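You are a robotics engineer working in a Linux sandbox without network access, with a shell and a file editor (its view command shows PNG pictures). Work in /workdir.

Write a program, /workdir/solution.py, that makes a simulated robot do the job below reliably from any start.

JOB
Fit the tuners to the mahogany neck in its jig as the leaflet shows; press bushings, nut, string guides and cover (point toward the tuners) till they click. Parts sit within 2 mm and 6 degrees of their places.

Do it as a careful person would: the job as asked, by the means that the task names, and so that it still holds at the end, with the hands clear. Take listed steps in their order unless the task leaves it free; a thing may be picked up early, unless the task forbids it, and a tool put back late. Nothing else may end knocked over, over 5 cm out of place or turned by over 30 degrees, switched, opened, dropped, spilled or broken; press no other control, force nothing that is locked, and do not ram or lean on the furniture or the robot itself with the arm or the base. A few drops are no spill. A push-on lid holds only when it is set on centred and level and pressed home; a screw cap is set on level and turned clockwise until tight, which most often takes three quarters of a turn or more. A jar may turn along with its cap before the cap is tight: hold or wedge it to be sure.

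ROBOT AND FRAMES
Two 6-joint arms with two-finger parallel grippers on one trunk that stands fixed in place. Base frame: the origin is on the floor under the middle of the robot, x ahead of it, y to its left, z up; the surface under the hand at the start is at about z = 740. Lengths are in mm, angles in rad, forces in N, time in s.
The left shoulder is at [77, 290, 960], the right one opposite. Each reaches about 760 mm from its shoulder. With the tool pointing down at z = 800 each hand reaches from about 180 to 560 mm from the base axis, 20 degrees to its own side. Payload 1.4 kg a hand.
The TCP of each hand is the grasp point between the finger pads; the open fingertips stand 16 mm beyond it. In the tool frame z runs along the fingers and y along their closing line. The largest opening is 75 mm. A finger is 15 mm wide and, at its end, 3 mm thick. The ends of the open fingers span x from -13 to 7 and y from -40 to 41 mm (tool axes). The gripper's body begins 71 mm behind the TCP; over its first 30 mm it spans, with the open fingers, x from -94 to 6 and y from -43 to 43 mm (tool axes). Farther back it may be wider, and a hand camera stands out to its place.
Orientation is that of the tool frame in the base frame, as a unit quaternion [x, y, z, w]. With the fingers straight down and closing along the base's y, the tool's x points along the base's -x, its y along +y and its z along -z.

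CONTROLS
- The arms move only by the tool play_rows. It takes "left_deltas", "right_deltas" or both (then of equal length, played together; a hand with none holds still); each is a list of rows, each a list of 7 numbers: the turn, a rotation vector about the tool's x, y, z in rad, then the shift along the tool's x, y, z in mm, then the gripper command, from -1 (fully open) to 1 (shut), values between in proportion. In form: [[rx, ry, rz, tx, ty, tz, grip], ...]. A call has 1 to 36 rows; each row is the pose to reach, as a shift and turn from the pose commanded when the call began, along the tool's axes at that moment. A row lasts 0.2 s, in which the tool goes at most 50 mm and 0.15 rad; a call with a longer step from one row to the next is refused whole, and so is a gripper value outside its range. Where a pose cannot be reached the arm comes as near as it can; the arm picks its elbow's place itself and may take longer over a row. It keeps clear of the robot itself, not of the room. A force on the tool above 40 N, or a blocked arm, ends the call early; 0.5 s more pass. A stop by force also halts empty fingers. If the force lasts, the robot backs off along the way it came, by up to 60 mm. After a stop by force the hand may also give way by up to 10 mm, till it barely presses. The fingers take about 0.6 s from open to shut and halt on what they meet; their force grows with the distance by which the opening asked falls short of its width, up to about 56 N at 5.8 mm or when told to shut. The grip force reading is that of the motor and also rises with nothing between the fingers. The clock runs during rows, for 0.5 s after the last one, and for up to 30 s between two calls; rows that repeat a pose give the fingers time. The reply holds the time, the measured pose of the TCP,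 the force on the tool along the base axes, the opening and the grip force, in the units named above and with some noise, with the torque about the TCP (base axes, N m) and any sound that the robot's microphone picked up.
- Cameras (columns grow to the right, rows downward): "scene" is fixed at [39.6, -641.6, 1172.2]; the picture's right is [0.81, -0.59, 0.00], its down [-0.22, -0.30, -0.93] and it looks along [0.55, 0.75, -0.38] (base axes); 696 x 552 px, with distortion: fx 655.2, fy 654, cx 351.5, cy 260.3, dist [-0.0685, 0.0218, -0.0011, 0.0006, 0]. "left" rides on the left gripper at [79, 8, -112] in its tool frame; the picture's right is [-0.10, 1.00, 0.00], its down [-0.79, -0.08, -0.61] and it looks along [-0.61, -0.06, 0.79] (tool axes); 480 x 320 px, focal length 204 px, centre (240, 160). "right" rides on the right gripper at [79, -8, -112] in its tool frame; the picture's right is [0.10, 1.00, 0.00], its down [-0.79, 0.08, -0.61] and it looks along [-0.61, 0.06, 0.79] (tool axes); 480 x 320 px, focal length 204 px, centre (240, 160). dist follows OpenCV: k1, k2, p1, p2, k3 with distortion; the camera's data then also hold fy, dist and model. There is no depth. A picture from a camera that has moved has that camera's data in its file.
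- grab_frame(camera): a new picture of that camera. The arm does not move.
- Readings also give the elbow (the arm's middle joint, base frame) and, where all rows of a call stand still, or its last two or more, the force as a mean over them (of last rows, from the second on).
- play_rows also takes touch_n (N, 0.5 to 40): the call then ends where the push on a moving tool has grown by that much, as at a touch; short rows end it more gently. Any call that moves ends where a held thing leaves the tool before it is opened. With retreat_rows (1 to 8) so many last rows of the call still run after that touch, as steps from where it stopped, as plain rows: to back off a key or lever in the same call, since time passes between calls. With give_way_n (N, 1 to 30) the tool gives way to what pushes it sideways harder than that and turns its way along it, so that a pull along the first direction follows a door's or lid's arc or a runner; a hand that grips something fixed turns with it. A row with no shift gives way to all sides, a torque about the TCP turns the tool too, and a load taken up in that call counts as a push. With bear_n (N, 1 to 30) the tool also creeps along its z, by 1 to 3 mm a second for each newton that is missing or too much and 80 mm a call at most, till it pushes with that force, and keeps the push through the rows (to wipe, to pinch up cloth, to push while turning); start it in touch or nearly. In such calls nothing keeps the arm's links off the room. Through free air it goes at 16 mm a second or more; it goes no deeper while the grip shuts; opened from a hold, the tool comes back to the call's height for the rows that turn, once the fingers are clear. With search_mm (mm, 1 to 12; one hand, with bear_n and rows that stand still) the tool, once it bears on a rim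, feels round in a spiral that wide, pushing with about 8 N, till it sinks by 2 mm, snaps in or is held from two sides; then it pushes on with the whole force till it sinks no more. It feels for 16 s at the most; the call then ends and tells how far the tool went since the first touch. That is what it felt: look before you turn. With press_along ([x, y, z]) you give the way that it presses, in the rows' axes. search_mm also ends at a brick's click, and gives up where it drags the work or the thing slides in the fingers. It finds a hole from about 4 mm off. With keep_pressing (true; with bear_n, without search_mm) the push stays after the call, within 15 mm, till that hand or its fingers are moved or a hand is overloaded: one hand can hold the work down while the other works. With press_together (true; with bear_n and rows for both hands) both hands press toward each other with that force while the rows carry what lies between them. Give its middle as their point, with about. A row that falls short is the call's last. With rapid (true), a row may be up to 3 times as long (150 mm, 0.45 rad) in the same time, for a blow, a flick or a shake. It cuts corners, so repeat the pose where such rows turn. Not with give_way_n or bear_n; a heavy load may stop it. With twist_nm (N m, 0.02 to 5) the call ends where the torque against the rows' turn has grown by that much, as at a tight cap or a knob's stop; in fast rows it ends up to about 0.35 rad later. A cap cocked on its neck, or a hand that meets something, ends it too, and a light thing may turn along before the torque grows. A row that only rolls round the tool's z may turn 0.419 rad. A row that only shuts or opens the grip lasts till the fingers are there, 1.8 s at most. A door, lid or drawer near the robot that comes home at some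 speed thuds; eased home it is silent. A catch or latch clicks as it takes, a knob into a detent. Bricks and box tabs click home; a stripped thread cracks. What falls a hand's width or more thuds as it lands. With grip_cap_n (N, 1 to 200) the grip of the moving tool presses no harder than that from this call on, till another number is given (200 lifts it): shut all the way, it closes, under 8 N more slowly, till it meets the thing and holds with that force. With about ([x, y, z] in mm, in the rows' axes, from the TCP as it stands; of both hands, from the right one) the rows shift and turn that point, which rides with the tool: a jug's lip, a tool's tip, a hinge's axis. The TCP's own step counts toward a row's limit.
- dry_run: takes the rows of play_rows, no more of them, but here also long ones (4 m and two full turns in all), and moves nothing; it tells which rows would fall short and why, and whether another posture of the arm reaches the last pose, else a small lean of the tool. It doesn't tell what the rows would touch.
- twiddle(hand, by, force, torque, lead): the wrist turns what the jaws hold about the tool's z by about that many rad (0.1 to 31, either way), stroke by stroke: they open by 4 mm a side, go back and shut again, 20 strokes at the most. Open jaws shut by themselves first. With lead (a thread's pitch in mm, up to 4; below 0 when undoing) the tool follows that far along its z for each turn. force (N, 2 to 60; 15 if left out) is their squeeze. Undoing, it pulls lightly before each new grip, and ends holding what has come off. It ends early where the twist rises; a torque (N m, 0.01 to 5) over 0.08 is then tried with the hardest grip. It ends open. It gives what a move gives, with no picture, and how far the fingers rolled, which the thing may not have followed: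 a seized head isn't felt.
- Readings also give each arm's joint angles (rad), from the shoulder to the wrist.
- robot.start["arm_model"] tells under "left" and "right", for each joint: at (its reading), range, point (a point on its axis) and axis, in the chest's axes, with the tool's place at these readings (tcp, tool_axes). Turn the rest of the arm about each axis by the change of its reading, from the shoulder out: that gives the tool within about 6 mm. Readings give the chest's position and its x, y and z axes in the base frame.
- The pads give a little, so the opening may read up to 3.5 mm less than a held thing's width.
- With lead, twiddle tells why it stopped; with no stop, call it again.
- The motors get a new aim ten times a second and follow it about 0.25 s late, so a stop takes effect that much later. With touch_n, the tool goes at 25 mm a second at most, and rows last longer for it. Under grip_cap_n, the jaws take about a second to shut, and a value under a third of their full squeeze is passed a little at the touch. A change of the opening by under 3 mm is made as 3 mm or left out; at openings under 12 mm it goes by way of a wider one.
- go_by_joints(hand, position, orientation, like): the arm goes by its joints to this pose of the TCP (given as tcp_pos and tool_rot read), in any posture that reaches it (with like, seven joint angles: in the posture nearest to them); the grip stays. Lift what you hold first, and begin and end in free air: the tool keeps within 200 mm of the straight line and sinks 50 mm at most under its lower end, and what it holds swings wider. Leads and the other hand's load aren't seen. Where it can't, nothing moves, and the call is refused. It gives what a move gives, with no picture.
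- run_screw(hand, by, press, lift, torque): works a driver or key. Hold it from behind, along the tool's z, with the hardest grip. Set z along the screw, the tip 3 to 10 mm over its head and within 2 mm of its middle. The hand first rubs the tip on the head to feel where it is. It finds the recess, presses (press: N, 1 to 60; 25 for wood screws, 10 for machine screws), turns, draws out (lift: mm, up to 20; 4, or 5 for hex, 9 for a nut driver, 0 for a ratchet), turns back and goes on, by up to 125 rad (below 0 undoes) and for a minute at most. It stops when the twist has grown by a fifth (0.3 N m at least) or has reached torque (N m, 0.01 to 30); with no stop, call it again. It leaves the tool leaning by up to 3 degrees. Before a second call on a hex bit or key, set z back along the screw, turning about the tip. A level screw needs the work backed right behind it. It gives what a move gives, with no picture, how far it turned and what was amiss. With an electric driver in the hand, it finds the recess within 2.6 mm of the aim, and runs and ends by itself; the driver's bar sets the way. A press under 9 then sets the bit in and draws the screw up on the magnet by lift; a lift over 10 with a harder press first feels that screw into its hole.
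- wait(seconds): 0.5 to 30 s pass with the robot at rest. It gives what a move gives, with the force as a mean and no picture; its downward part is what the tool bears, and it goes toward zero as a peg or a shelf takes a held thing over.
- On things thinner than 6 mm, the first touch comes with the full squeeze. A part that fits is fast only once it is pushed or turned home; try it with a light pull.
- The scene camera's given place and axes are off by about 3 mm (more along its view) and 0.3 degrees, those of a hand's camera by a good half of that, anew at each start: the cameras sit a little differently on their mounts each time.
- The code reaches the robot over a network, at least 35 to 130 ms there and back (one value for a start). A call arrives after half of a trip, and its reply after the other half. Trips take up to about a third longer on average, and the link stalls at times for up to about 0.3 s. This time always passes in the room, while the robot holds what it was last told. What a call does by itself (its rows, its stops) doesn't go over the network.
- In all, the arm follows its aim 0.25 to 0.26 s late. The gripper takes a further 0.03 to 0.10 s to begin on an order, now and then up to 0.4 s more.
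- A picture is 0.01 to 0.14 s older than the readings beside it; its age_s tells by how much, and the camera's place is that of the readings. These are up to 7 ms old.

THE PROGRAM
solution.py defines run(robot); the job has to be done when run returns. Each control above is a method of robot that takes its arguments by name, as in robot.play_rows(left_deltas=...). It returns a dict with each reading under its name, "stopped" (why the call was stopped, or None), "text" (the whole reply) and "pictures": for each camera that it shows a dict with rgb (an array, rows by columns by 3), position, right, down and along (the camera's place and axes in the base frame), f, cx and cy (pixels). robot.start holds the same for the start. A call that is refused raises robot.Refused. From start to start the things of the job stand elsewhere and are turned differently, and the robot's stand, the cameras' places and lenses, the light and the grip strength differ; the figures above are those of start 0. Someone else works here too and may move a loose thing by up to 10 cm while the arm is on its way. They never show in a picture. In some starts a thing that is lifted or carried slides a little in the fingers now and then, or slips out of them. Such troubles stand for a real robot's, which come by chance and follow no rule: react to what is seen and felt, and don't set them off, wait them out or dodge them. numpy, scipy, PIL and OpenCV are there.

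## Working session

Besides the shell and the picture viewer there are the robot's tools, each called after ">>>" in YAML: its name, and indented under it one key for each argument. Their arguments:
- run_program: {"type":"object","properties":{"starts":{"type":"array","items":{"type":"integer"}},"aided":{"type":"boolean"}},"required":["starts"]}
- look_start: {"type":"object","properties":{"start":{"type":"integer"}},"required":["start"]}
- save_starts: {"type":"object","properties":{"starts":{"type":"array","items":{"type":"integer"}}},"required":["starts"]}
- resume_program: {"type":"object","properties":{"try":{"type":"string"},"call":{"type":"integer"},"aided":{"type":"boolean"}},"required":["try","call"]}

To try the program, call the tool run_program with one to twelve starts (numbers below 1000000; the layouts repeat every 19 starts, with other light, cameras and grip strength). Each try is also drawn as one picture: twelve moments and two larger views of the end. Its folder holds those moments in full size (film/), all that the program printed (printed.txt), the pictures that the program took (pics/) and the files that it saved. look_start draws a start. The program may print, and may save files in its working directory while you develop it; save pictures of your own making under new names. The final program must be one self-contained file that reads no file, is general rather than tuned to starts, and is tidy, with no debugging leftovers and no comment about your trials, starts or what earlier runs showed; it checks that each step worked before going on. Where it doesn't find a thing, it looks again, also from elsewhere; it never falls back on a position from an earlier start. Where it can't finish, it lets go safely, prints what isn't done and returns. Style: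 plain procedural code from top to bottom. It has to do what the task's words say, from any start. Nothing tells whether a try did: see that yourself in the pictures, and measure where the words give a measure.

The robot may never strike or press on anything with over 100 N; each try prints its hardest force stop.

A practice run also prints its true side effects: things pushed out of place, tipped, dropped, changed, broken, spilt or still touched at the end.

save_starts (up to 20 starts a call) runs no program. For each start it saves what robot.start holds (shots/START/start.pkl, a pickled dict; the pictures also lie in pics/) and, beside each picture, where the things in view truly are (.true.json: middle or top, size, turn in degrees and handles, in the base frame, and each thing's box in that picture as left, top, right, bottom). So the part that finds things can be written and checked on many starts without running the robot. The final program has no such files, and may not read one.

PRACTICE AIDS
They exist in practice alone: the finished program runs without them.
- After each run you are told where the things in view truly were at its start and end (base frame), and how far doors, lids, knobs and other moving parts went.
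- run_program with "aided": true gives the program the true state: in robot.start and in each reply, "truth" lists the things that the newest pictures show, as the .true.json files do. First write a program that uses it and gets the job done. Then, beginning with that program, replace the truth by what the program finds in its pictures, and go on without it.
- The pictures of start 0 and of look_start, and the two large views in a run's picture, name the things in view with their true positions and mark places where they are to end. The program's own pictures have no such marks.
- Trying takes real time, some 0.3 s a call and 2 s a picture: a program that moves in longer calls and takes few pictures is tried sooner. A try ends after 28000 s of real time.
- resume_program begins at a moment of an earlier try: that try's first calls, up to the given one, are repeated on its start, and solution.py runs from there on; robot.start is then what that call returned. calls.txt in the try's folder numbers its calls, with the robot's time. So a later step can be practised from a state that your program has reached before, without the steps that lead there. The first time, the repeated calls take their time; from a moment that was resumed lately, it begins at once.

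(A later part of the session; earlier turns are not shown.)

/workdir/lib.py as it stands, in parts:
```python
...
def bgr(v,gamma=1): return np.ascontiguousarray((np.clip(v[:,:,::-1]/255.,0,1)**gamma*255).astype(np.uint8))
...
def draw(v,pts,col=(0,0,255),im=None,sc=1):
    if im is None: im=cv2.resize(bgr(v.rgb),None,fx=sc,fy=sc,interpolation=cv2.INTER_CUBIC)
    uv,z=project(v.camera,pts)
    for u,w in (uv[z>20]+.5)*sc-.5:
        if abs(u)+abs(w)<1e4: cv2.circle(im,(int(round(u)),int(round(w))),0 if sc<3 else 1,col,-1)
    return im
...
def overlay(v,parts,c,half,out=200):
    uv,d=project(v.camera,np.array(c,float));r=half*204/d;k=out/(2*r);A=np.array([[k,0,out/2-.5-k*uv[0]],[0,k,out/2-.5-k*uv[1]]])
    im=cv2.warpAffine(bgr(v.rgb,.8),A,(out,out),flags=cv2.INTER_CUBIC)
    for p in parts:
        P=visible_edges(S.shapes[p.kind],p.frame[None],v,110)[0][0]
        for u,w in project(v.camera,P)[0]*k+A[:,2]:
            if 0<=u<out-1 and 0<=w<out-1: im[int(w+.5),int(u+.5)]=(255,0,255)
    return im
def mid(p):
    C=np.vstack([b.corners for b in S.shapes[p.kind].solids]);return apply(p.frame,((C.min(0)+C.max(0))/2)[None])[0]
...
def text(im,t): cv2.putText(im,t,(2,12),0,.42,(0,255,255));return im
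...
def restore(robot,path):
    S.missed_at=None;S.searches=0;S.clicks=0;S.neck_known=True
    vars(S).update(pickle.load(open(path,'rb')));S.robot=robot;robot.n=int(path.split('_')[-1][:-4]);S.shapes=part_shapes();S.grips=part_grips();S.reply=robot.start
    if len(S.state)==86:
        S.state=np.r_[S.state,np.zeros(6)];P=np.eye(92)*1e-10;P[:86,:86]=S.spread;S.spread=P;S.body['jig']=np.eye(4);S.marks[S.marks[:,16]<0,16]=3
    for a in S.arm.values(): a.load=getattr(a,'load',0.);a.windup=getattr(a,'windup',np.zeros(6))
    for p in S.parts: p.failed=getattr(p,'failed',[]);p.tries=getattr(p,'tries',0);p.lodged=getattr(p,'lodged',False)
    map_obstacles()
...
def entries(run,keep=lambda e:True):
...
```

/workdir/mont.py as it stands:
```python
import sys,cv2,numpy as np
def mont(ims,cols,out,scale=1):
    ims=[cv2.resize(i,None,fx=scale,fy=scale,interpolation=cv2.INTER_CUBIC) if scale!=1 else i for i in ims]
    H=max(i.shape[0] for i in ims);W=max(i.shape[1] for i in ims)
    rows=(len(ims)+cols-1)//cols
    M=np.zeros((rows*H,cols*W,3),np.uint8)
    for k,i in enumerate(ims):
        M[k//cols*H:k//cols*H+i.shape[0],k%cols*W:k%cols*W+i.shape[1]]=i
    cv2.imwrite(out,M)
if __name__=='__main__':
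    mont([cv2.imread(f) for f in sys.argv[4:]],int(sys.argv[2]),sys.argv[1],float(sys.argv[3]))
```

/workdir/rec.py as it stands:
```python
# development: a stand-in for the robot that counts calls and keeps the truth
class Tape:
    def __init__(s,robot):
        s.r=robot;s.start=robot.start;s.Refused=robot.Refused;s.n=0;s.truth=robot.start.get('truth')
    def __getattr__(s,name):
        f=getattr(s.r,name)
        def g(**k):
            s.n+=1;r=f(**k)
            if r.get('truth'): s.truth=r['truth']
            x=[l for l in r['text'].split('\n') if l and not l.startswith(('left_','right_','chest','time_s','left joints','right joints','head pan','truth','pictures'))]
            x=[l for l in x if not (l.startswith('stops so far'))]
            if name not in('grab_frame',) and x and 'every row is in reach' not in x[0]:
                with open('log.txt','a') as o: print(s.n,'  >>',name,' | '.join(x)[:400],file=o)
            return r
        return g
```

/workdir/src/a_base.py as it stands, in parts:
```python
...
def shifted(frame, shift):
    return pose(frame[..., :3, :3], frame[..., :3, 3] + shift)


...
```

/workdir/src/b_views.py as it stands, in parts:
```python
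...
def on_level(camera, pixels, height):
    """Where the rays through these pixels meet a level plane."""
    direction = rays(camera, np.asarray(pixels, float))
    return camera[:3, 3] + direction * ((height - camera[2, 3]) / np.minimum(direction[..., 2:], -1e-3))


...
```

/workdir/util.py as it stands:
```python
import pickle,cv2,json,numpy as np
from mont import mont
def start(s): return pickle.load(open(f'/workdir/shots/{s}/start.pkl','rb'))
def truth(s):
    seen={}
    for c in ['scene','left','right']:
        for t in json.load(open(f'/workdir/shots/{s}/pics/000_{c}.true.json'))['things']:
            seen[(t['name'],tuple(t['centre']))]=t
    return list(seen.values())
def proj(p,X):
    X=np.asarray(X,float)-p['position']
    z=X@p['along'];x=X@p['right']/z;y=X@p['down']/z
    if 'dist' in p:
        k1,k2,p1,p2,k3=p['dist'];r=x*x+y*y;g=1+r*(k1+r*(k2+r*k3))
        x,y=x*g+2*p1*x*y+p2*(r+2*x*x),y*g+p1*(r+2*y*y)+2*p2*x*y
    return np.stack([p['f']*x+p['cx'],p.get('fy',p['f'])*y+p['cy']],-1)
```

View /workdir/v/a.png

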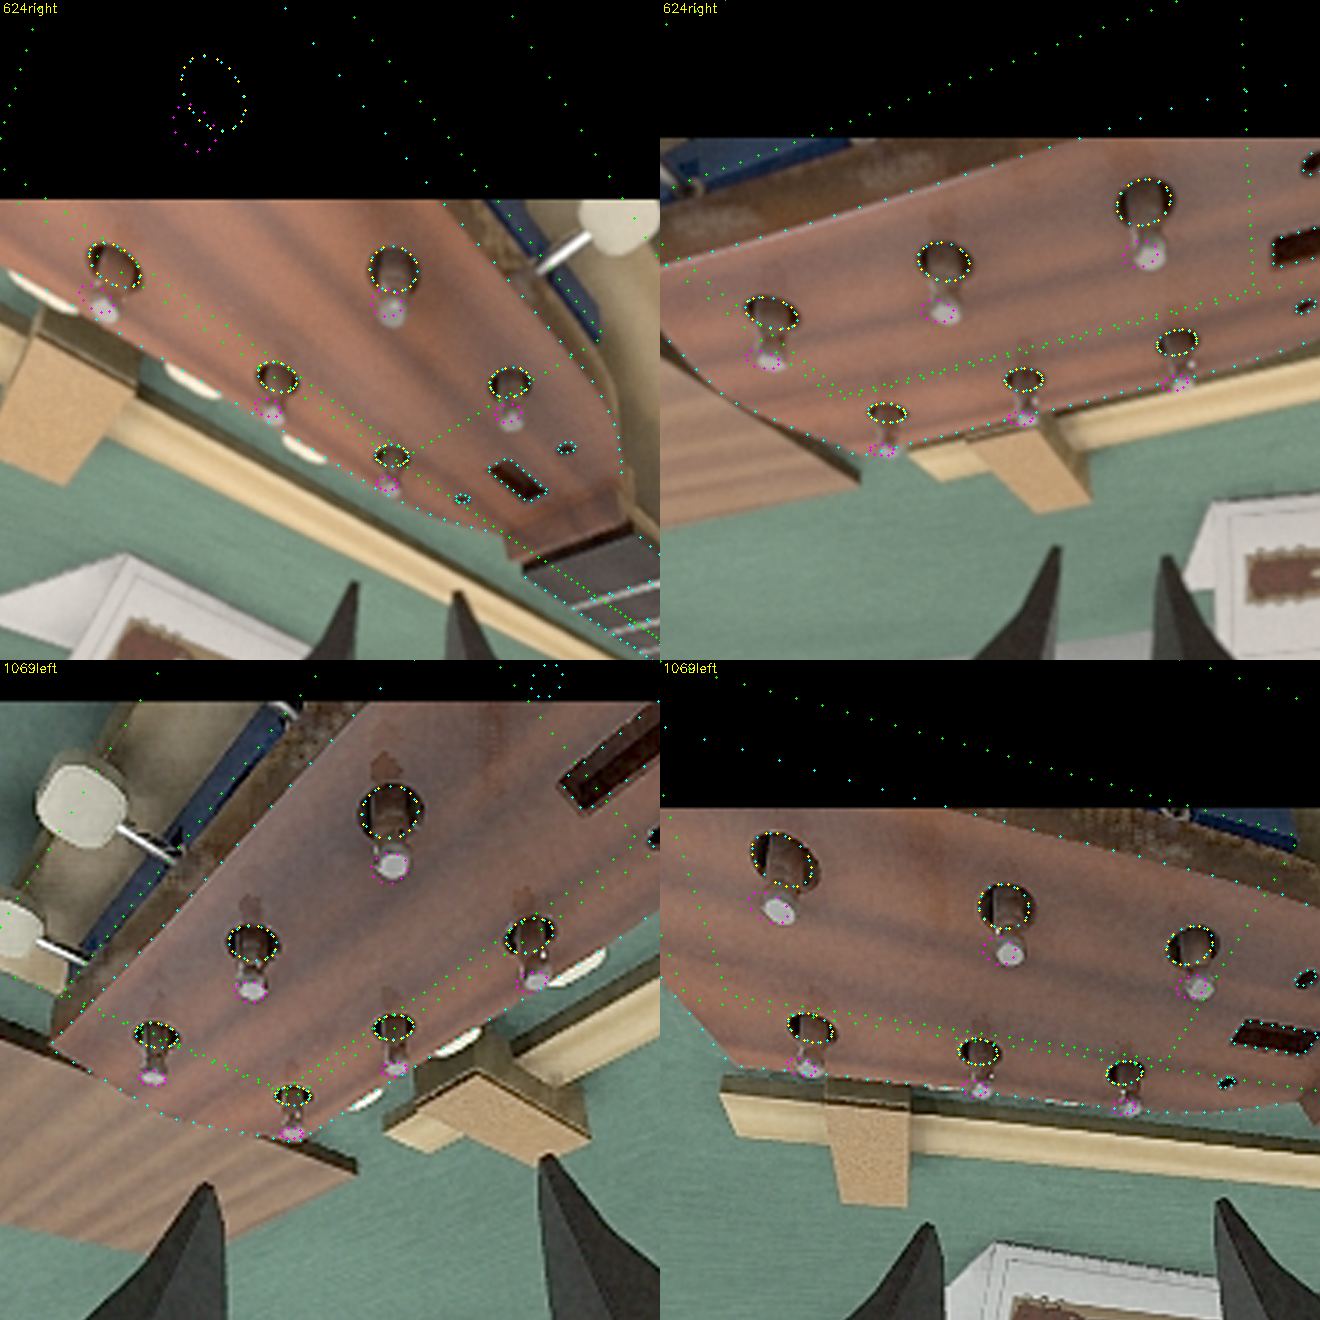

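```bash
cd /workdir && f(){ grep -v 'nudge\|settle\|stops so far: [0-9]*$' runs/045_start$1/log.txt | awk -v a=$2 -v b=$3 '$1>=a && $1<=b' | sed 's/views=[m0-9/,]* //' | cut -c1-${4:-210}; }; echo == 9; f 9 84 420 | tail -22; echo == 3;  f 3 84 420 | head -50; echo == 2; f 2 84 190 | head -24
```

```text
== 9
196 lost width=0.00 at=[ -71.6 -120.6  850.2]
196 setback trouble=the far tuner isn't in the fingers as it should be
216 recount found=<far tuner [ -59.3 -103.1  747.2] t35 c0.69 e0.39>,<guide [ 27.4 -15.2 766.8] t73 c0.41 e0.27>
226 inspect part=<far tuner [ -59.3 -103.1  747.2] t35 c0.69 e0.39> found=<far tuner [ -59.8 -103.5  748. ] t38 c0.68 e0.33>
227 plan move=hand=right width=5.80 direct=False cost=9.48
232 before view=m297/131 part=<far tuner [ -59.5 -103.2  748. ] t38 c0.81 e0.39> change=[ 0.1 -0.4  0.7  0.3  0.3 -0. ]
236 shut miss=[ 0.1  0.4 -0.  -0.6  0.4 -0.7] width=4.50
243 held view=m140/0 part=<far tuner [ -2.2 113.6 766.2] t7 c0.00 e0.00>
246 aside off=[-0.2  0.2 -0.2  0.  -0.6  0.6] part=<far tuner [ -2.  114.  755.4] t7 c0.00 e0.00>
258 inspect part=<far tuner [ -2.  113.4 756.1] t7 c0.00 e0.00> found=<nut [  6.6 127.1 754. ] t0 c0.64 e0.15>
258 setback trouble=the far tuner isn't where it was
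269 inspect part=<far tuner [  84.9 -147.9  749.2] t1 c0.44 e0.35> found=<far tuner [  84.8 -148.3  749.2] t0 c0.54 e0.39>
270 plan move=hand=right width=5.80 direct=True cost=2.56
275 before view=m177/25 part=<far tuner [  85.  -148.3  749.2] t0 c0.46 e0.33> change=[0.3 0.1 0.5 0.3 0.  0. ]
279 shut miss=[ 0.1  0.2  0.1  0.9 -1.3  0.1] width=4.50
287 held view=m138/15 part=<far tuner [ 20.5   0.3 770.5] t0 c0.00 e0.00>
289 tap aim=[0. 0. 0.] before=[-0.3  0.4  0.4] off=[0.5 0.2 3.4]
290 sink z=-0.50
299 measure part=<far tuner [ 20.9  -0.1 759.9] t1 c0.69 e0.44> off=[ 1.1 -0.5  1.9 -0.1 -0.1  0.6]
299 checkpoint name=a tuner
386 recount found=<nut [-154.5  474.7  743.7] t73 c1.78 e0.73>
386 setback trouble=no loose far tuner is in sight
== 3
85 survey found=<cover [-137.3  387.   749.2] t0 c0.92 e0.60>,<nut [-138.7  339.6  752.5] t86 c0.85 e0.56>,<bushing [-114.5  -34.9  749.2] t0 c0.80 e0.50>,<bushing [-163.8   95.6  740.2] t0 c0.56 e0.44>,<bushin
85 checkpoint name=the survey
96 inspect part=<far tuner [  62.9 -260.4  749.1] t0 c0.50 e0.42> found=<far tuner [  62.3 -260.   749.5] t0 c0.80 e0.49>,<far tuner [ 141.6 -211.6  746.6] t23 c0.53 e0.31>
97 plan move=hand=right width=5.80 direct=True cost=0.56
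102 before view=m38/0 part=<far tuner [  62.8 -260.2  749.5] t0 c0.73 e0.40> change=[ 0.1  0.   0.3  0.5 -0.2  0. ]
109 shut miss=[-0.   0.1  0.   1.   0.6  0.9] width=4.60
116 held view=m398/48 part=<far tuner [ 20.3 -40.6 771.3] t0 c0.00 e0.00>
121 tap aim=[0. 0. 0.] before=[-0.2  1.2 -0.2] off=[2.1 1.2 5.2]
126 tap aim=[-0.  0.  0.] before=[0.5 0.1 1.2] off=[-0.  -0.2  4.6]
131 tap aim=[ 0.  -0.5  0. ] before=[1.1 0.  0.4] off=[ 1.1 -0.7  4.4]
134 tap aim=[0.4 0.6 0. ] before=[0.3 0.5 0.2] off=[2.2 1.6 4.6]
139 tap aim=[-0.9 -0.2  0. ] before=[-2.5 -1.7 -0.7] off=[1.1 0.1 5.2]
144 tap aim=[ 0.8 -0.5  0. ] before=[-0.1 -1.2  0.6] off=[1.9 0.2 4.9]
149 tap aim=[-0.3  1.1  0. ] before=[-0.2  0.2 -0.4] off=[1.6 3.9 5.2]
152 tap aim=[-0.6 -1.1  0. ] before=[-0.6  0.1  0.5] off=[ 0.5 -0.8  5.3]
157 tap aim=[1.2 0.5 0. ] before=[ 1.5 -0.3  0.8] off=[4.4 0.1 4.7]
160 tap aim=[-1.3  0.5  0. ] before=[ 0.2  0.5 -0.1] off=[-3.   0.   4.9]
165 tap aim=[ 0.6 -1.4  0. ] before=[-0.2 -0.8  0. ] off=[-0.1 -2.5  4.9]
170 tap aim=[0.5 1.5 0. ] before=[-0.8 -0.3  0.6] off=[1.6 2.2 5.4]
172 tap aim=[-1.4 -0.8  0. ] before=[ 0.3  0.1 -0.3] off=[0.8 0.4 5.9]
177 tap aim=[ 1.7 -0.4  0. ] before=[1.3 0.6 2. ] off=[ 2.  -0.1  5.1]
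182 tap aim=[-1.   1.5  0. ] before=[-0.1 -0.4  0.6] off=[1.  2.7 5.2]
185 tap aim=[-0.2 -1.9  0. ] before=[ 0.2 -0.4 -0.6] off=[ 1.9 -1.4  5.1]
190 tap aim=[1.5 1.2 0. ] before=[2.4 1.6 0.3] off=[2.1 2.4 5.2]
195 tap aim=[-2.   0.1  0. ] before=[-0.8 -0.2 -0.5] off=[-0.2  1.3  4.8]
200 tap aim=[ 1.5 -1.5  0. ] before=[-0.5 -0.8  0.5] off=[ 3.9 -0.1  5.6]
205 tap aim=[-0.1  2.1  0. ] before=[ 0.5 -0.8  0.1] off=[2.  3.5 5.1]
208 tap aim=[-1.4 -1.7  0. ] before=[-0.3  0.1  0.6] off=[ 1.5 -0.5  5.5]
211 tap aim=[2.2 0.3 0. ] before=[0.4 0.  0.1] off=[4.5 1.2 5.6]
216 tap aim=[-1.9  1.3  0. ] before=[1. 1. 1.] off=[0.1 2.1 5.4]
221 tap aim=[ 0.5 -2.3  0. ] before=[-0.1 -1.5 -0.5] off=[ 2.2 -1.9  4.9]
226 tap aim=[1.2 2.1 0. ] before=[1.3 0.9 1.3] off=[1.2 2.5 6.9]
231 tap aim=[-2.3 -0.7  0. ] before=[-0.4 -0.7  0.4] off=[-2.1 -0.8  5. ]
231 setback trouble=the far tuner won't go into its place
237 held view=m344/0 part=<far tuner [ -21.6 -164.7  760.7] t0 c0.00 e0.00>
239 aside off=[-0.2 -0.2  0.1  0.8 -0.1 -1. ] part=<far tuner [ -21. -164.  749.] t0 c0.00 e0.00>
252 inspect part=<far tuner [ -20.2 -164.1  748. ] t0 c0.00 e0.00> found=<far tuner [ -18.5 -163.8  749.4] t0 c0.73 e0.45>
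253 plan move=hand=right width=5.80 direct=True cost=0.52
259 before view=m140/12 part=<far tuner [ -18.4 -164.1  749.3] t1 c0.72 e0.45> change=[-0.3  0.2  0.1  0.  -0.4 -0. ]
266 shut miss=[ 0.5  0.2 -0.1  0.2  0.1 -0.3] width=4.60
273 held view=m252/84 part=<far tuner [ 21.9 -41.  772.7] t0 c0.00 e0.00>
278 tap aim=[0. 0. 0.] before=[-1.8  0.4 -0.8] off=[0.7 0.2 3.7]
279 sink z=0.18
288 measure part=<far tuner [ 21.6 -40.  759.7] t1 c0.59 e0.49> off=[-1.3  0.5  0.7  0.6 -0.   0.4]
288 checkpoint name=a tuner
297 inspect part=<far tuner [ 141.6 -211.6  746.6] t23 c0.53 e0.31> found=<near tuner [ 143.  -211.6  745.3] t21 c0.91 e0.31>,<near tuner [ 143.8 -149.5  744.6] t23 c0.67 e0.28>
297 setback trouble=the far tuner isn't where it was
393 recount found=
393 setback trouble=no loose far tuner is in sight
== 2
86 survey found=<cover [-162.   361.3  743.6] t41 c0.90 e0.52>,<nut [-129.3  416.1  752.1] t81 c1.02 e0.67>,<bushing [-163.3  -12.8  740.4] t0 c0.88 e0.49>,<bushing [-130.6    1.6  750.1] t6 c0.64 e0.55>,<bushi
86 checkpoint name=the survey
97 inspect part=<far tuner [ -80.8 -132.5  749.2] t0 c0.86 e0.50> found=<far tuner [ -80.9 -132.3  749.5] t0 c0.76 e0.46>
98 plan move=hand=right width=5.80 direct=True cost=0.00
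101 before view=m314/0 part=<far tuner [ -80.6 -132.2  749.5] t0 c0.72 e0.37> change=[-0.1  0.1  0.4  0.4  0.1  0. ]
111 shut miss=[ 0.2 -0.6  0.1  1.1  0.5  0.3] width=4.70
118 held view=m247/67 part=<far tuner [ 21.  -38.7 771.2] t0 c0.00 e0.00>
122 tap aim=[0. 0. 0.] before=[ 0.1  0.4 -0.8] off=[1.5 0.7 3.3]
123 sink z=-0.64
132 measure part=<far tuner [ 21.3 -40.9 759.8] t3 c0.84 e0.48> off=[-3.1  0.3  0.4  0.3 -0.9  0.5]
132 checkpoint name=a tuner
138   >> dry_run right hand would fall short: row 2, 3, 4, 5 (row 2: the arm would meet the robot's body; short by 13.0 mm and 0.471 rad; another posture of the arm reaches the last pose)
143 inspect part=<far tuner [-134.5 -238.9  748.1] t14 c0.87 e0.42> found=
143 setback trouble=the far tuner isn't where it was
163 recount found=<far tuner [-134.2 -238.6  747.2] t14 c0.92 e0.54>,<guide [-193.5 -244.5  740.6] t38 c0.65 e0.14>
169   >> dry_run right hand would fall short: row 2, 3, 4, 5 (row 2: the arm would meet the robot's body; short by 12.0 mm and 0.436 rad; another posture of the arm reaches the last pose)
174 inspect part=<far tuner [-134.2 -238.6  747.2] t14 c0.92 e0.54> found=
174 setback trouble=the far tuner isn't where it was
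```

```bash
cd /workdir && cat > t6.py <<'E'
from lib import *
ims=[]
for spec in sys.argv[1:]:
    run,calls=spec.split(':');calls=[int(c) for c in calls.split(',')]
    for e in entries(run,lambda e:e['call'] in calls and ('view' in e or 'views' in e)):
        for v in e.get('views',[e.get('view')])[:3]:
            P=[e['part']] if e.get('part') is not None else e['found'][:1]
            r=S.shapes[P[0].kind].radius
            ims.append(text(overlay(v,e.get('found') or P,mid(P[0]),r+10,330),'%s %d %s m%d'%(run[4:],e['call'],e['what'],v.matches)))
mont(ims,4,'v/a.png')
E
python t6.py 045_start9:258 045_start3:102,116,237,273,297 045_start2:143,174
```

```text
(no output)
```

View /workdir/v/a.png

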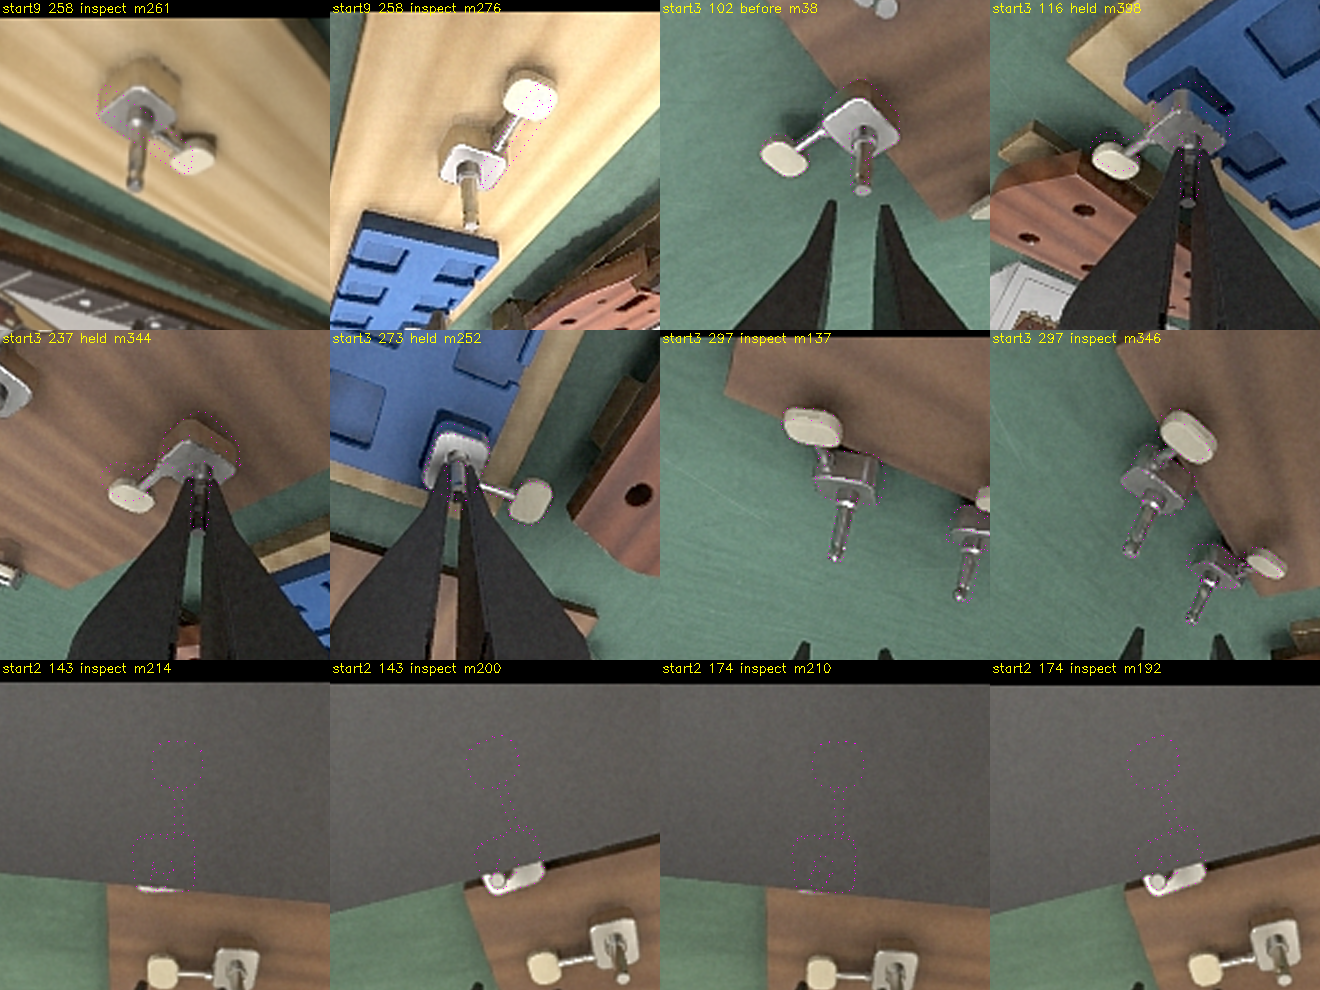

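```bash
cd /workdir && sed -n '1,108p;200,467p' src/d_parts.py
```

```text
# ---------------------------------------------------------------- the parts' shapes

IVORY, BRASS, DARK, STEEL, MIRROR, SHADED = range(6)
PEGS = [(0, y, 3.0, 753.0) for y in np.linspace(-238, 4, 6)] + [(0, y, 4.5, 756.0) for y in (56, 104)]


def sphere_directions(count):
    height = 1 - (2 * np.arange(count) + 1) / count
    angle = np.arange(count) * np.pi * (3 - 5**0.5)
    return np.c_[np.sqrt(1 - height**2) * np.cos(angle), np.sqrt(1 - height**2) * np.sin(angle), height]


SIGHTS = sphere_directions(300)


def solid(material, outline, levels, frame=np.eye(4)):
    """A convex solid: the outline, scaled and raised as each (scale, height) of the levels says."""
    rings = np.array([apply(frame, np.c_[np.array(outline) * scale, np.full(len(outline), height)]) for scale, height in levels])
    following = np.roll(rings, -1, 1)
    faces = list(np.stack([rings[:-1], following[:-1], following[1:], rings[1:]], 2).reshape(-1, 4, 3))
    faces += [rings[0, ::-1], rings[-1]]
    normals = np.array([unit(np.cross(face, np.roll(face, -1, 0)).sum(0)) for face in faces])
    offsets = np.array([face[0] @ normal for face, normal in zip(faces, normals)])
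    return Record(material=material, faces=faces, normals=normals, offsets=offsets, corners=rings.reshape(-1, 3))


def turned_solid(material, levels, frame=np.eye(4)):
    return solid(material, circle(0, 0, 0.987, 0, 16)[:, :2], levels, frame)


def rounded(wide, long, radius):
    angles = np.repeat(np.arange(4), 3) * 90 * DEG + np.tile([0, 45, 90], 4) * DEG
    signs = np.repeat([[1, 1], [-1, 1], [-1, -1], [1, -1]], 3, 0)
    return signs * [wide - radius, long - radius] + radius * np.c_[np.cos(angles), np.sin(angles)]


def block(material, x, y, wide, long, bottom, top):
    return solid(material, np.array(rectangle(x, y, wide, long, 0))[:, :2], [(1, bottom), (1, top)])


def hidden(solids, points, sights):
    """For each line of sight and each point, whether one of the solids is in the way."""
    result = np.zeros((len(sights), len(points)), bool)
    for body in solids:
        slope = (sights @ body.normals.T + 1e-7).astype(np.float32)[:, None]
        crossing = (body.offsets - 0.03 - points @ body.normals.T).astype(np.float32) / slope
        result |= np.where(slope < 0, crossing, 0).max(-1) < np.where(slope > 0, crossing, np.inf).min(-1)
    return result


def shape(solids, centre, spacing, **facts):
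    """Samples of a part's surface and edges, and the directions from which each can be seen.

    Among the facts, spins counts the turns about z that look alike (0 for a round part), and rests lists
    the attitudes to set it down in: the direction that then points up, and how many degrees it may be off.
    """
    skin, edges = [], []
    for body in solids:
        triangles = np.array([(face[0], face[k], face[k + 1], normal) for face, normal in zip(body.faces, body.normals)
                              for k in range(1, len(face) - 1)])
        first, second = triangles[:, 1] - triangles[:, 0], triangles[:, 2] - triangles[:, 0]
        areas = np.cumsum(length(np.cross(first, second)) / 2)
        count = np.arange(int(areas[-1] / spacing**2) + 1) + 0.5
        which = np.searchsorted(areas, count * areas[-1] / len(count))
        shares = np.outer(count, [0.7549, 0.5698]) % 1
        shares = np.where(shares.sum(1, keepdims=True) > 1, 1 - shares, shares)
        points = triangles[which, 0] + shares[:, :1] * first[which] + shares[:, 1:] * second[which]
        skin.append(np.c_[points, triangles[which, 3], np.full(len(count), body.material)])
        sides = {}
        for face, normal in zip(body.faces, body.normals):
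            for start, end in zip(face, np.roll(face, -1, 0)):
                sides.setdefault(tuple(sorted((tuple(start), tuple(end)))), []).append(normal)
        for (start, end), normals in sides.items():
            step = np.subtract(end, start)
            count = max(round(length(step) / (1.5 * spacing)), 1)
            if length(step) > 0.3:
                edges += [np.r_[start + step * (k + 0.5) / count, unit(step), normals[0], normals[1], length(step) / count]
                          for k in range(count)]
    skin, edges = np.vstack(skin), np.array(edges)
    skin_seen = ~hidden(solids, skin[:, :3] + 0.05 * skin[:, 3:6], SIGHTS)
    edge_seen = ~hidden(solids, edges[:, :3] + 0.05 * (edges[:, 6:9] + edges[:, 9:12]), SIGHTS)
    outer, outer_edges = skin_seen.any(0), edge_seen.any(0)
    corners = np.vstack([body.corners for body in solids])
    hull = np.vstack([corners[np.unique((corners @ SIGHTS.T).argmax(0))], skin[outer, :3][::outer.sum() // 70 + 1]])
    return Record(solids=solids, centre=np.array(centre, float), patch=spacing**2, skin=skin[outer], edges=edges[outer_edges],
                  skin_seen=skin_seen[:, outer], edge_seen=edge_seen[:, outer_edges], hull=hull,
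                  radius=length(corners - centre).max(), **facts)


def with_up(up):
    """The shortest turn that makes this direction of a part point up."""
    axis = np.cross(unit(up), Z)
    return turn((unit(axis) if length(axis) > 1e-6 else X) * np.arccos(np.clip(unit(up)[2], -1, 1)))


def attitudes(resting, leaning, yaws):
    """Orientations in which a part may lie, and for each whether it would rest so on level ground."""
    ups = np.array([with_up(np.array(up, float)) for up in [*resting, *leaning]])
    spins = turn(np.outer(np.radians(yaws), Z))
    return Record(rotations=(spins[None] @ ups[:, None]).reshape(-1, 3, 3), resting=unit(np.array(resting, float)),
                  level=np.repeat(np.arange(len(ups)) < len(resting), len(spins)))


def tipped(degrees, toward=(0,)):
    return [(np.sin(a) * np.cos(b), np.sin(a) * np.sin(b), np.cos(a)) for a in np.radians(degrees) for b in np.radians(toward)]



def evidence(view):
    """For each material, a map of how well each pixel speaks for it rather than for the bare bench."""
    if getattr(view, "maps", None) is not None:
        return view.maps
    labels = np.zeros(PICTURE, np.uint8)
    for outline, foot, top, side in ground_blocks():
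        for points, name in ((np.vstack([outline, outline * [1, 1, 0] + foot * Z]), side), (outline, top)):
            pixels = silhouette(view.camera, points)
            if len(pixels):
                fill(labels, pixels, list(BACKDROP).index(name))
    table = np.array(list(BACKDROP.values()), np.float32)[labels]
    mean = cv2.GaussianBlur(table[..., :3], (0, 0), 1.1)
    variance = cv2.GaussianBlur(table[..., :3] ** 2 + table[..., 3:] ** 2, (0, 0), 1.1) - mean**2
    tone, rgb = cv2.GaussianBlur(view.tone, (0, 0), 0.6), cv2.GaussianBlur(view.rgb, (0, 0), 0.6)
    grain = (2.2 / (rgb[..., [0, 2, 1]] + 2)) ** 2
    away = tone - mean
    away[..., 2] = np.where(away[..., 2] < 0, away[..., 2] / 4, away[..., 2])
    strange = np.clip((np.sqrt(np.sum(away**2 / (variance + grain), -1)) - 1.8) / 1.8, 0, 1)
    red, blue, light = np.moveaxis(tone, -1, 0)

    def within(value, low, high, margin):
        return np.clip(np.minimum(value - low, high - value) / margin + 1, 0, 1)

    glare = within(rgb[..., 1], 238, 999, 20)
    ivory = within(red, 0.24, 0.35, 0.08) * within(blue, -0.06, 0.13, 0.07) * (0.6 + 0.4 * within(light, 0.2, 9, 0.5))
    brass = within(blue, -9, -0.3, 0.17) * within(red, 0.1, 0.8, 0.2)
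    steel = within(red, 0.17, 0.33, 0.1) * within(blue, 0.11, 0.3, 0.1)
    ivory, brass, steel = np.maximum(ivory, glare * (blue > -0.05)), np.maximum(brass, glare * 0.8), np.maximum(steel, glare * (blue > 0.05))
    dark = within(light, -9, -0.9, 0.6)
    view.maps = np.array([strange * (1.7 * ivory + 0.3) - 1, strange * (1.7 * brass + 0.3) - 1, 1.2 * dark - 0.4,
                          strange * (0.8 * steel + 0.8) - 0.6, strange * (0.6 - 0.4 * ivory * (light > 0.2)) - 0.12,
                          strange * (0.7 * ivory + 0.6) - 0.3], np.float32)
    view.maps[:, (labels == list(BACKDROP).index("any")) | (view.mask > 0)] = 0
    view.slopes = np.dstack([cv2.Sobel(np.sqrt(view.rgb + 2), cv2.CV_32F, *order, scale=1 / 8) for order in ((1, 0), (0, 1))])
    return view.maps


def choose(weights, count):
    """For each row, so many columns drawn evenly by weight, and the weight that each then stands for."""
    total = weights.sum(1) + 1e-9
    running = np.cumsum(weights, 1) / total[:, None] + np.arange(len(weights))[:, None]
    wanted = (np.arange(count) + 0.5) / count + np.arange(len(weights))[:, None]
    index = np.searchsorted(running.ravel(), wanted) - weights.shape[1] * np.arange(len(weights))[:, None]
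    return np.clip(index, 0, weights.shape[1] - 1), total / count


def sights_of(model, frames, view):
    """The direction to the camera in each part frame, and the nearest tabulated direction."""
    sight = unit(apply(inverse(frames), view.camera[None, :3, 3])[:, 0] - model.weight)
    return sight, (sight @ SIGHTS.T).argmax(1)


def visible_skin(model, frames, view, count):
    """Points spread evenly over what shows of the part, their materials, and the area of each."""
    sight, nearest = sights_of(model, frames, view)
    facing = sight @ model.skin[:, 3:6].T
    index, area = choose(np.maximum(facing, 0) * model.skin_seen[nearest] * model.patch, count)
    skin = model.skin[index]
    mirrored = 2 * np.take_along_axis(facing, index, 1)[..., None] * skin[..., 3:6] - sight[:, None]
    low = (skin[..., 6] == STEEL) & (np.sum(mirrored * frames[:, None, 2, :3], -1) < 0.05)
    steep = (skin[..., 6] == IVORY) & (np.sum(skin[..., 3:6] * frames[:, None, 2, :3], -1) < 0.45)
    return apply(frames, skin[..., :3]), np.select([low, steep], [MIRROR, SHADED], skin[..., 6]).astype(int), area


def visible_edges(model, frames, view, count):
    """Points spread along the part's outline and creases, their directions, and the length of each."""
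    sight, nearest = sights_of(model, frames, view)
    edges = model.edges
    first, second = sight @ edges[:, 6:9].T > 0, sight @ edges[:, 9:12].T > 0
    crease = np.sum(edges[:, 6:9] * edges[:, 9:12], 1) < 0.5
    shown = ((first != second) + 0.5 * (first & second & crease)) * model.edge_seen[nearest]
    index, step = choose(shown * edges[:, 12] * np.sqrt(np.maximum(1 - (sight @ edges[:, 3:6].T) ** 2, 0)), count)
    return apply(frames, edges[index, :3]), edges[index, 3:6] @ np.swapaxes(frames[:, :3, :3], 1, 2), step


def unhidden(view, points, pixels):
    """Which points are behind neither the gripper nor the bench."""
    line = points + np.multiply.outer([1.5, 5, 10, 18], unit(view.camera[:3, 3] - points))
    return (sample(view.mask, pixels, cv2.INTER_NEAREST) == 0) & np.all(ground_at(line, S.footing) < line[..., 2] + 0.5, 0)


def resting_lift(model, frames):
    """How far each pose has to be raised to just touch the ground."""
    points = apply(frames, model.hull)
    return (ground_at(points, S.footing) - points[..., 2]).max(-1)


def resolution(view, point):
    return FOCAL / max(project(view.camera, point)[1], 1)


def in_sight(view, point, margin=0.0):
    pixel, depth = project(view.camera, np.asarray(point, float))
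    border = 3 + margin * FOCAL / max(depth, 1)
    return (depth > 30 and np.all(pixel > border) and np.all(pixel < np.array(PICTURE[::-1]) - border)
            and not view.mask[int(pixel[1]), int(pixel[0])])


def rough_poses(model, views, spot, count):
    """The poses near a spot that best fit the colours in the views, trying all attitudes."""
    rotations, level = model.attitudes.rotations, model.attitudes.level
    near = ground_at(spot + np.vstack([circle(0, 0, share * (model.radius + 4), 0, 24) for share in (0.3, 0.6, 1)]))
    if np.ptp(near) < 1:
        keep = level | (np.arange(len(level)) % 3 == 0)
        rotations, level = rotations[keep], level[keep]
    steps = np.linspace(-model.scatter, model.scatter, 7)
    shifts = np.array([(x, y, 0) for x in steps for y in steps if np.hypot(x, y) < 1.1 * model.scatter])
    frames = pose(rotations, spot - rotations @ model.centre)
    hull = apply(frames, model.hull).astype(np.float32)
    lifts = np.stack([(ground_at(hull + shift, S.footing) - hull[..., 2]).max(1) for shift in shifts.astype(np.float32)], 1)
    middle = np.median(lifts, 1, keepdims=True)
    frames, score = shifted(frames, middle * Z), 0
    for view in views:
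        points, material, area = visible_skin(model, frames, view, 48)
        centres = spot + shifts + lifts[..., None] * Z
        moves = project(view.camera, centres)[0] - project(view.camera, spot + middle[..., None] * Z)[0]
        pixels = project(view.camera, points)[0][:, None].astype(np.float32) + moves[:, :, None].astype(np.float32)
        pixels[..., 1] = np.clip(pixels[..., 1], 0, PICTURE[0] - 1) + (PICTURE[0] * material[:, None]).astype(np.float32)
        maps = evidence(view).reshape(-1, PICTURE[1])
        score = score + sample(maps, pixels).sum(-1) * area[:, None] * min(resolution(view, spot), 1.5)
    best = score.argmax(1)
    rows = np.arange(len(best))
    frames, score = shifted(frames, shifts[best] + (lifts[rows, best][:, None] - middle) * Z), score[rows, best]
    chosen = []
    marks = apply(frames, model.hull[::len(model.hull) // 8]) if model.spins else apply(frames, np.outer([0, 12], Z))
    for wanted, quota in ((level, count // 2), (~level, count)):
        left = np.where(wanted, score, -np.inf)
        while len(chosen) < quota and left.max() > -np.inf:
            chosen.append(left.argmax())
            left[length(marks - marks[chosen[-1]]).max(1) < 0.2 * model.radius + 1] = -np.inf
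    return frames[chosen], level[chosen]


def edge_errors(model, frames, view, reach, count=72):
    """Matches the part's edges in a view; gives their points, gains, errors in pixels and merits."""
    points, tangents, step = visible_edges(model, frames, view, count)
    pixels, normals, gain, _ = edge_geometry(view.camera, points, tangents)
    steps = np.arange(-np.ceil(reach) - 1, np.ceil(reach) + 1.1, 1.0 if reach > 2.5 else 0.5)
    slopes = np.dstack([sample(view.slopes[..., k:k + 3].copy(), pixels[:, :, None] + normals[:, :, None] * steps[:, None]).reshape(-1, len(steps), 3)
                        for k in (0, 3)]).reshape(-1, len(steps), 2, 3)
    flat = normals.reshape(-1, 1, 2, 1).astype(np.float32)
    across = length(slopes[:, :, 0] * flat[:, :, 0] + slopes[:, :, 1] * flat[:, :, 1])
    clarity = across**2 / (np.sum(slopes**2, (2, 3)) + 0.02)
    merit = clarity**2 * across / (across + 0.5) * np.exp(-0.5 * (steps / reach) ** 2) * (abs(steps) <= reach)
    error, merit = best_peaks(across, merit, steps)
    free = unhidden(view, points, pixels)
    return points, gain, error.reshape(free.shape), merit.reshape(free.shape) * free, step[:, None] * free


def refine(model, views, frames, prior, rests=True, reaches=(3.0, 2.2, 1.5, 1.0, 0.8)):
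    """Pulls the poses onto the edges in the views; the prior is each pose's information matrix."""
    total = np.zeros((len(frames), 6))
    for reach in reaches:
        hub = apply(frames, np.array([model.weight], float))
        slopes, errors, weights, scales = [], [], [], []
        for view in views:
            evidence(view)
            size = resolution(view, hub[0, 0])
            points, gain, error, merit, step = edge_errors(model, frames, view, max(reach * size, 1.5))
            slopes.append(np.concatenate([np.cross(points - hub, gain), gain], -1))
            errors.append(error)
            weights.append(merit * step * size / 3)
            scales.append(np.full(error.shape, max(reach * size / 3, 0.45)))
        slopes, errors, weights, scales = (np.concatenate(each, 1) for each in (slopes, errors, weights, scales))
        fixed, pull = prior + np.diag([20, 20, 20, 0.1, 0.1, 0.1]), -np.einsum("hij,hj->hi", np.broadcast_to(prior, (len(frames), 6, 6)), total)
        fixed = np.broadcast_to(fixed, (len(frames), 6, 6)).copy()
        if rests:
            fixed[:, 5, 5] += np.where(prior[..., 0, 0] > 1e3, 30, 1)
            pull[:, 5] += np.where(prior[..., 0, 0] > 1e3, 30, 1) * np.clip(resting_lift(model, frames), -2, 2)
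        move = np.zeros((len(frames), 6))
        for _ in range(3):
            weight = weights / (scales**2 + (errors - np.einsum("hni,hi->hn", slopes, move)) ** 2)
            weighted = np.swapaxes(slopes * weight[..., None], 1, 2)
            move = np.linalg.solve(fixed + weighted @ slopes, pull[..., None] + weighted @ errors[..., None])[..., 0]
        total += move
        spin = turn(move[:, :3])
        frames = pose(spin @ frames[:, :3, :3], np.einsum("hij,hj->hi", spin, frames[:, :3, 3] - hub[:, 0]) + hub[:, 0] + move[:, 3:])
    return frames


def appraise(model, views, frames):
    """For each pose: the evidence for it, and the shares of its colours and of its edges that fit."""
    colour = area_seen = edges = length_seen = 1e-6
    for view in views:
        maps, size = evidence(view), resolution(view, frames[0, :3, 3])
        points, material, area = visible_skin(model, frames, view, 240)
        pixels = project(view.camera, points)[0]
        area = (area * min(size, 1.5))[:, None] * unhidden(view, points, pixels)
        area_seen = area_seen + np.sum(area * np.array([1, 1, 1, 1, 0.3, 0.5])[material], 1)
        pixels[..., 1] = np.clip(pixels[..., 1], 0, PICTURE[0] - 1) + PICTURE[0] * material
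        colour = colour + np.sum(area * sample(maps.reshape(-1, PICTURE[1]), pixels), 1)
        _, _, error, merit, step = edge_errors(model, frames, view, 1.5, 120)
        step = step * min(size, 1.5)
        edges = edges + np.sum(merit * np.exp(-(error / (0.5 + 0.25 * size)) ** 2) * step, 1)
        length_seen = length_seen + step.sum(1)
    return colour + 4 * (edges - 0.15 * length_seen), colour / area_seen, edges / length_seen


def views_on(views, spot, count=3):
    """The few views that show a spot best."""
    showing = [view for view in views if in_sight(view, spot, 6)]
    return sorted(showing, key=lambda view: length(view.camera[:3, 3] - spot) + 60 * (not in_sight(view, spot, 25)))[:count]


def new_part(kind, frame, **facts):
    """A part is fitted once it is in its place, and lodged if it is stuck there askew."""
    return Record(kind=kind, frame=frame, fitted=False, lodged=False, tries=0, failed=[], **facts)


def identify(kinds, views, spot):
    """The part of one of these kinds that best explains what the views show at a spot."""
    best = None
    for kind in kinds:
        model = S.shapes[kind]
        frames, level = rough_poses(model, views, spot, 16)
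        prior = np.where(level[:, None, None], np.diag([3e4, 3e4, 0, 0, 0, 0]), np.diag([8.0, 8, 0, 0, 0, 0]))
        frames = refine(model, views, frames, prior)
        score, colour, edges = appraise(model, views, frames)
        uneven = np.ptp(ground_at(apply(frames, model.hull * 1.2 - 0.2 * np.array(model.weight))), axis=1) > 1
        score -= abs(score) * (np.where(level, 0, np.where(uneven, 0.03, 0.12)) + 0.05 * np.maximum(abs(resting_lift(model, frames)) - 1, 0))
        k = score.argmax()
        if best is None or score[k] > best.score:
            best = new_part(kind, frames[k], score=score[k], colour=colour[k], edges=edges[k])
    return best


def spots_of(views, material, size, least, area):
    """Places on the bench where a material shows in the views, the clearest first."""
    grid = np.stack(np.meshgrid(np.arange(*area[0], 1.5), np.arange(*area[1], 1.5), indexing="ij"), -1)
    points = np.dstack([grid, ground_at(grid, S.footing) + 6])
    total, weights = 0, 0.02
    for view in views:
        pixels, depth = project(view.camera, points)
        weight = (depth > 30) * (sample(view.mask, pixels, cv2.INTER_NEAREST) == 0) * (200 / length(points - view.camera[:3, 3])) ** 5
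        total, weights = total + weight * np.maximum(sample(evidence(view)[material], pixels), 0), weights + weight
    smooth = cv2.GaussianBlur(total / weights, (0, 0), size / 1.5)
    peaks = (smooth >= cv2.dilate(smooth, np.ones((9, 9)))) & (smooth > least)
    return points[peaks][np.argsort(-smooth[peaks])]


def middle_of(part):
    return apply(part.frame, np.array([S.shapes[part.kind].weight], float))[0]


def distance_to(part, point):
    model = S.shapes[part.kind]
    return length((apply(part.frame, model.skin[:, :3]) - point)[:, :2]).min()


def find_parts(views, area, kinds=None, known=()):
    """All parts that the views show within an area, ((least x, greatest x), (least y, greatest y))."""
    found = []
    for material, size, least in ((IVORY, 5, 0.18), (BRASS, 3.5, 0.2), (STEEL, 3, 0.13)):
        wanted = [kind for kind, model in S.shapes.items() if model.colour == material and (kinds is None or kind in kinds)]
        for spot in spots_of(views, material, size, least, area) if wanted else []:
            showing = views_on(views, spot)
            if not showing or any(distance_to(part, spot) < 3 for part in [*found, *known]):
                continue
            part = identify(wanted, showing, spot)
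            if abs(resting_lift(S.shapes[part.kind], part.frame)) < 4 and part.colour > 0.15 and part.edges > 0.12 and part.colour + 3 * part.edges > 0.95:
                found.append(part)
    kept = []
    for part in sorted(found, key=lambda part: -part.score):
        if all(distance_to(better, middle_of(part)) > 2.5 for better in [*kept, *known]):
            kept.append(part)
    return kept
```

```bash
cd /workdir && cat > t7.py <<'E'
from lib import *
from rec import Tape
class R: start=None
def load(run):
    ck=sorted(glob.glob(f'runs/{run}/ck_*.pkl'),key=lambda p:int(p.split('_')[-1][:-4]))[0];restore(R(),ck);del S.robot.n
ims=[]
load('045_start2')
for e in entries('045_start2',lambda e:e['call'] in(143,163,86) and 'views' in e):
    for v in e['views']:
        c=v.camera[:3,3]+S.origin
        if c[0]<175 and abs(c[1])<470 and len(ims)<9:
            im=bgr(v.rgb,.6)
            for x,z,col in ((146,828,(0,0,255)),):
                P=np.r_[np.linspace((x,-418,z),(x,418,z),400),np.linspace((x,-418,z),(0,-418,z),100),np.linspace((x,418,z),(0,418,z),100)]-S.origin
                draw(v,P,col,im)
            ims.append(text(im,str(c.round())))
mont(ims,3,'v/a.png')
E
python t7.py
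```

```text
(no output)
```

View /workdir/v/a.png

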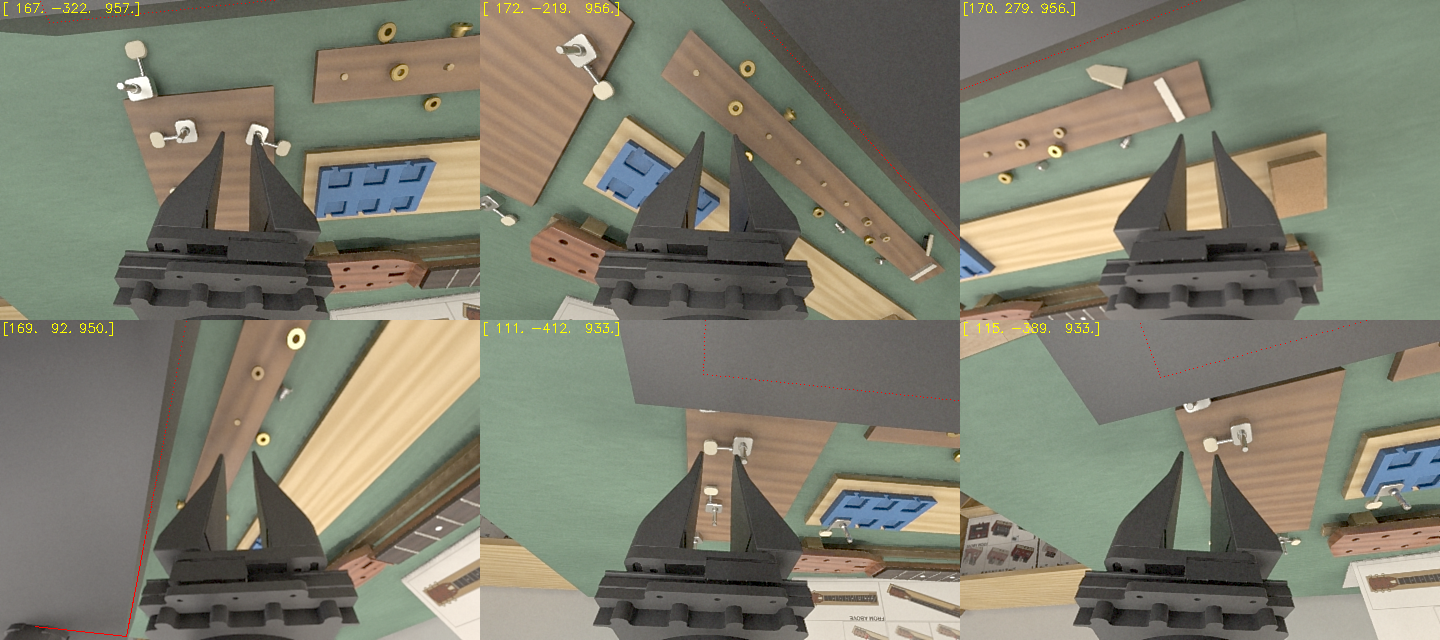

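```bash
cd /workdir && cat >> t7.py <<'E'
V=[v for e in entries('045_start2',lambda e:e['call'] in(143,86) and 'views' in e) for v in e['views'] if (v.camera[:3,3]+S.origin)[0]<175 and abs((v.camera[:3,3]+S.origin)[1])<470]
from scipy.optimize import least_squares
# front-edge pixels
pix={0:[(30,34),(470,0)],1:[(700-480,10),(955-480,255)],2:[(5,101),(330,0)],3:[(198,4),(150,230)],4:[(155,82),(475,108)],5:[(138,103),(470,12)]}
def res(p):
    r=[]
    for k,P in pix.items():
        for q in on_level(shifted(V[k].camera,S.origin),np.array(P,float),p[1]): r.append(q[0]-p[0])
    r+=[on_level(shifted(V[k].camera,S.origin),np.array(pix[k][:1],float),p[1])[0,1]-p[2] for k in(4,5)]
    return r
o=least_squares(res,[150,850,-430]);print(o.x,o.fun)
E
python t7.py
```

```text
[ 156.04  839.84 -451.76] [-4.41 -0.48  7.81  2.2  -1.92  3.9  -2.79 -1.23  1.64 -0.6  -0.36 -3.75  2.73 -2.73]
```

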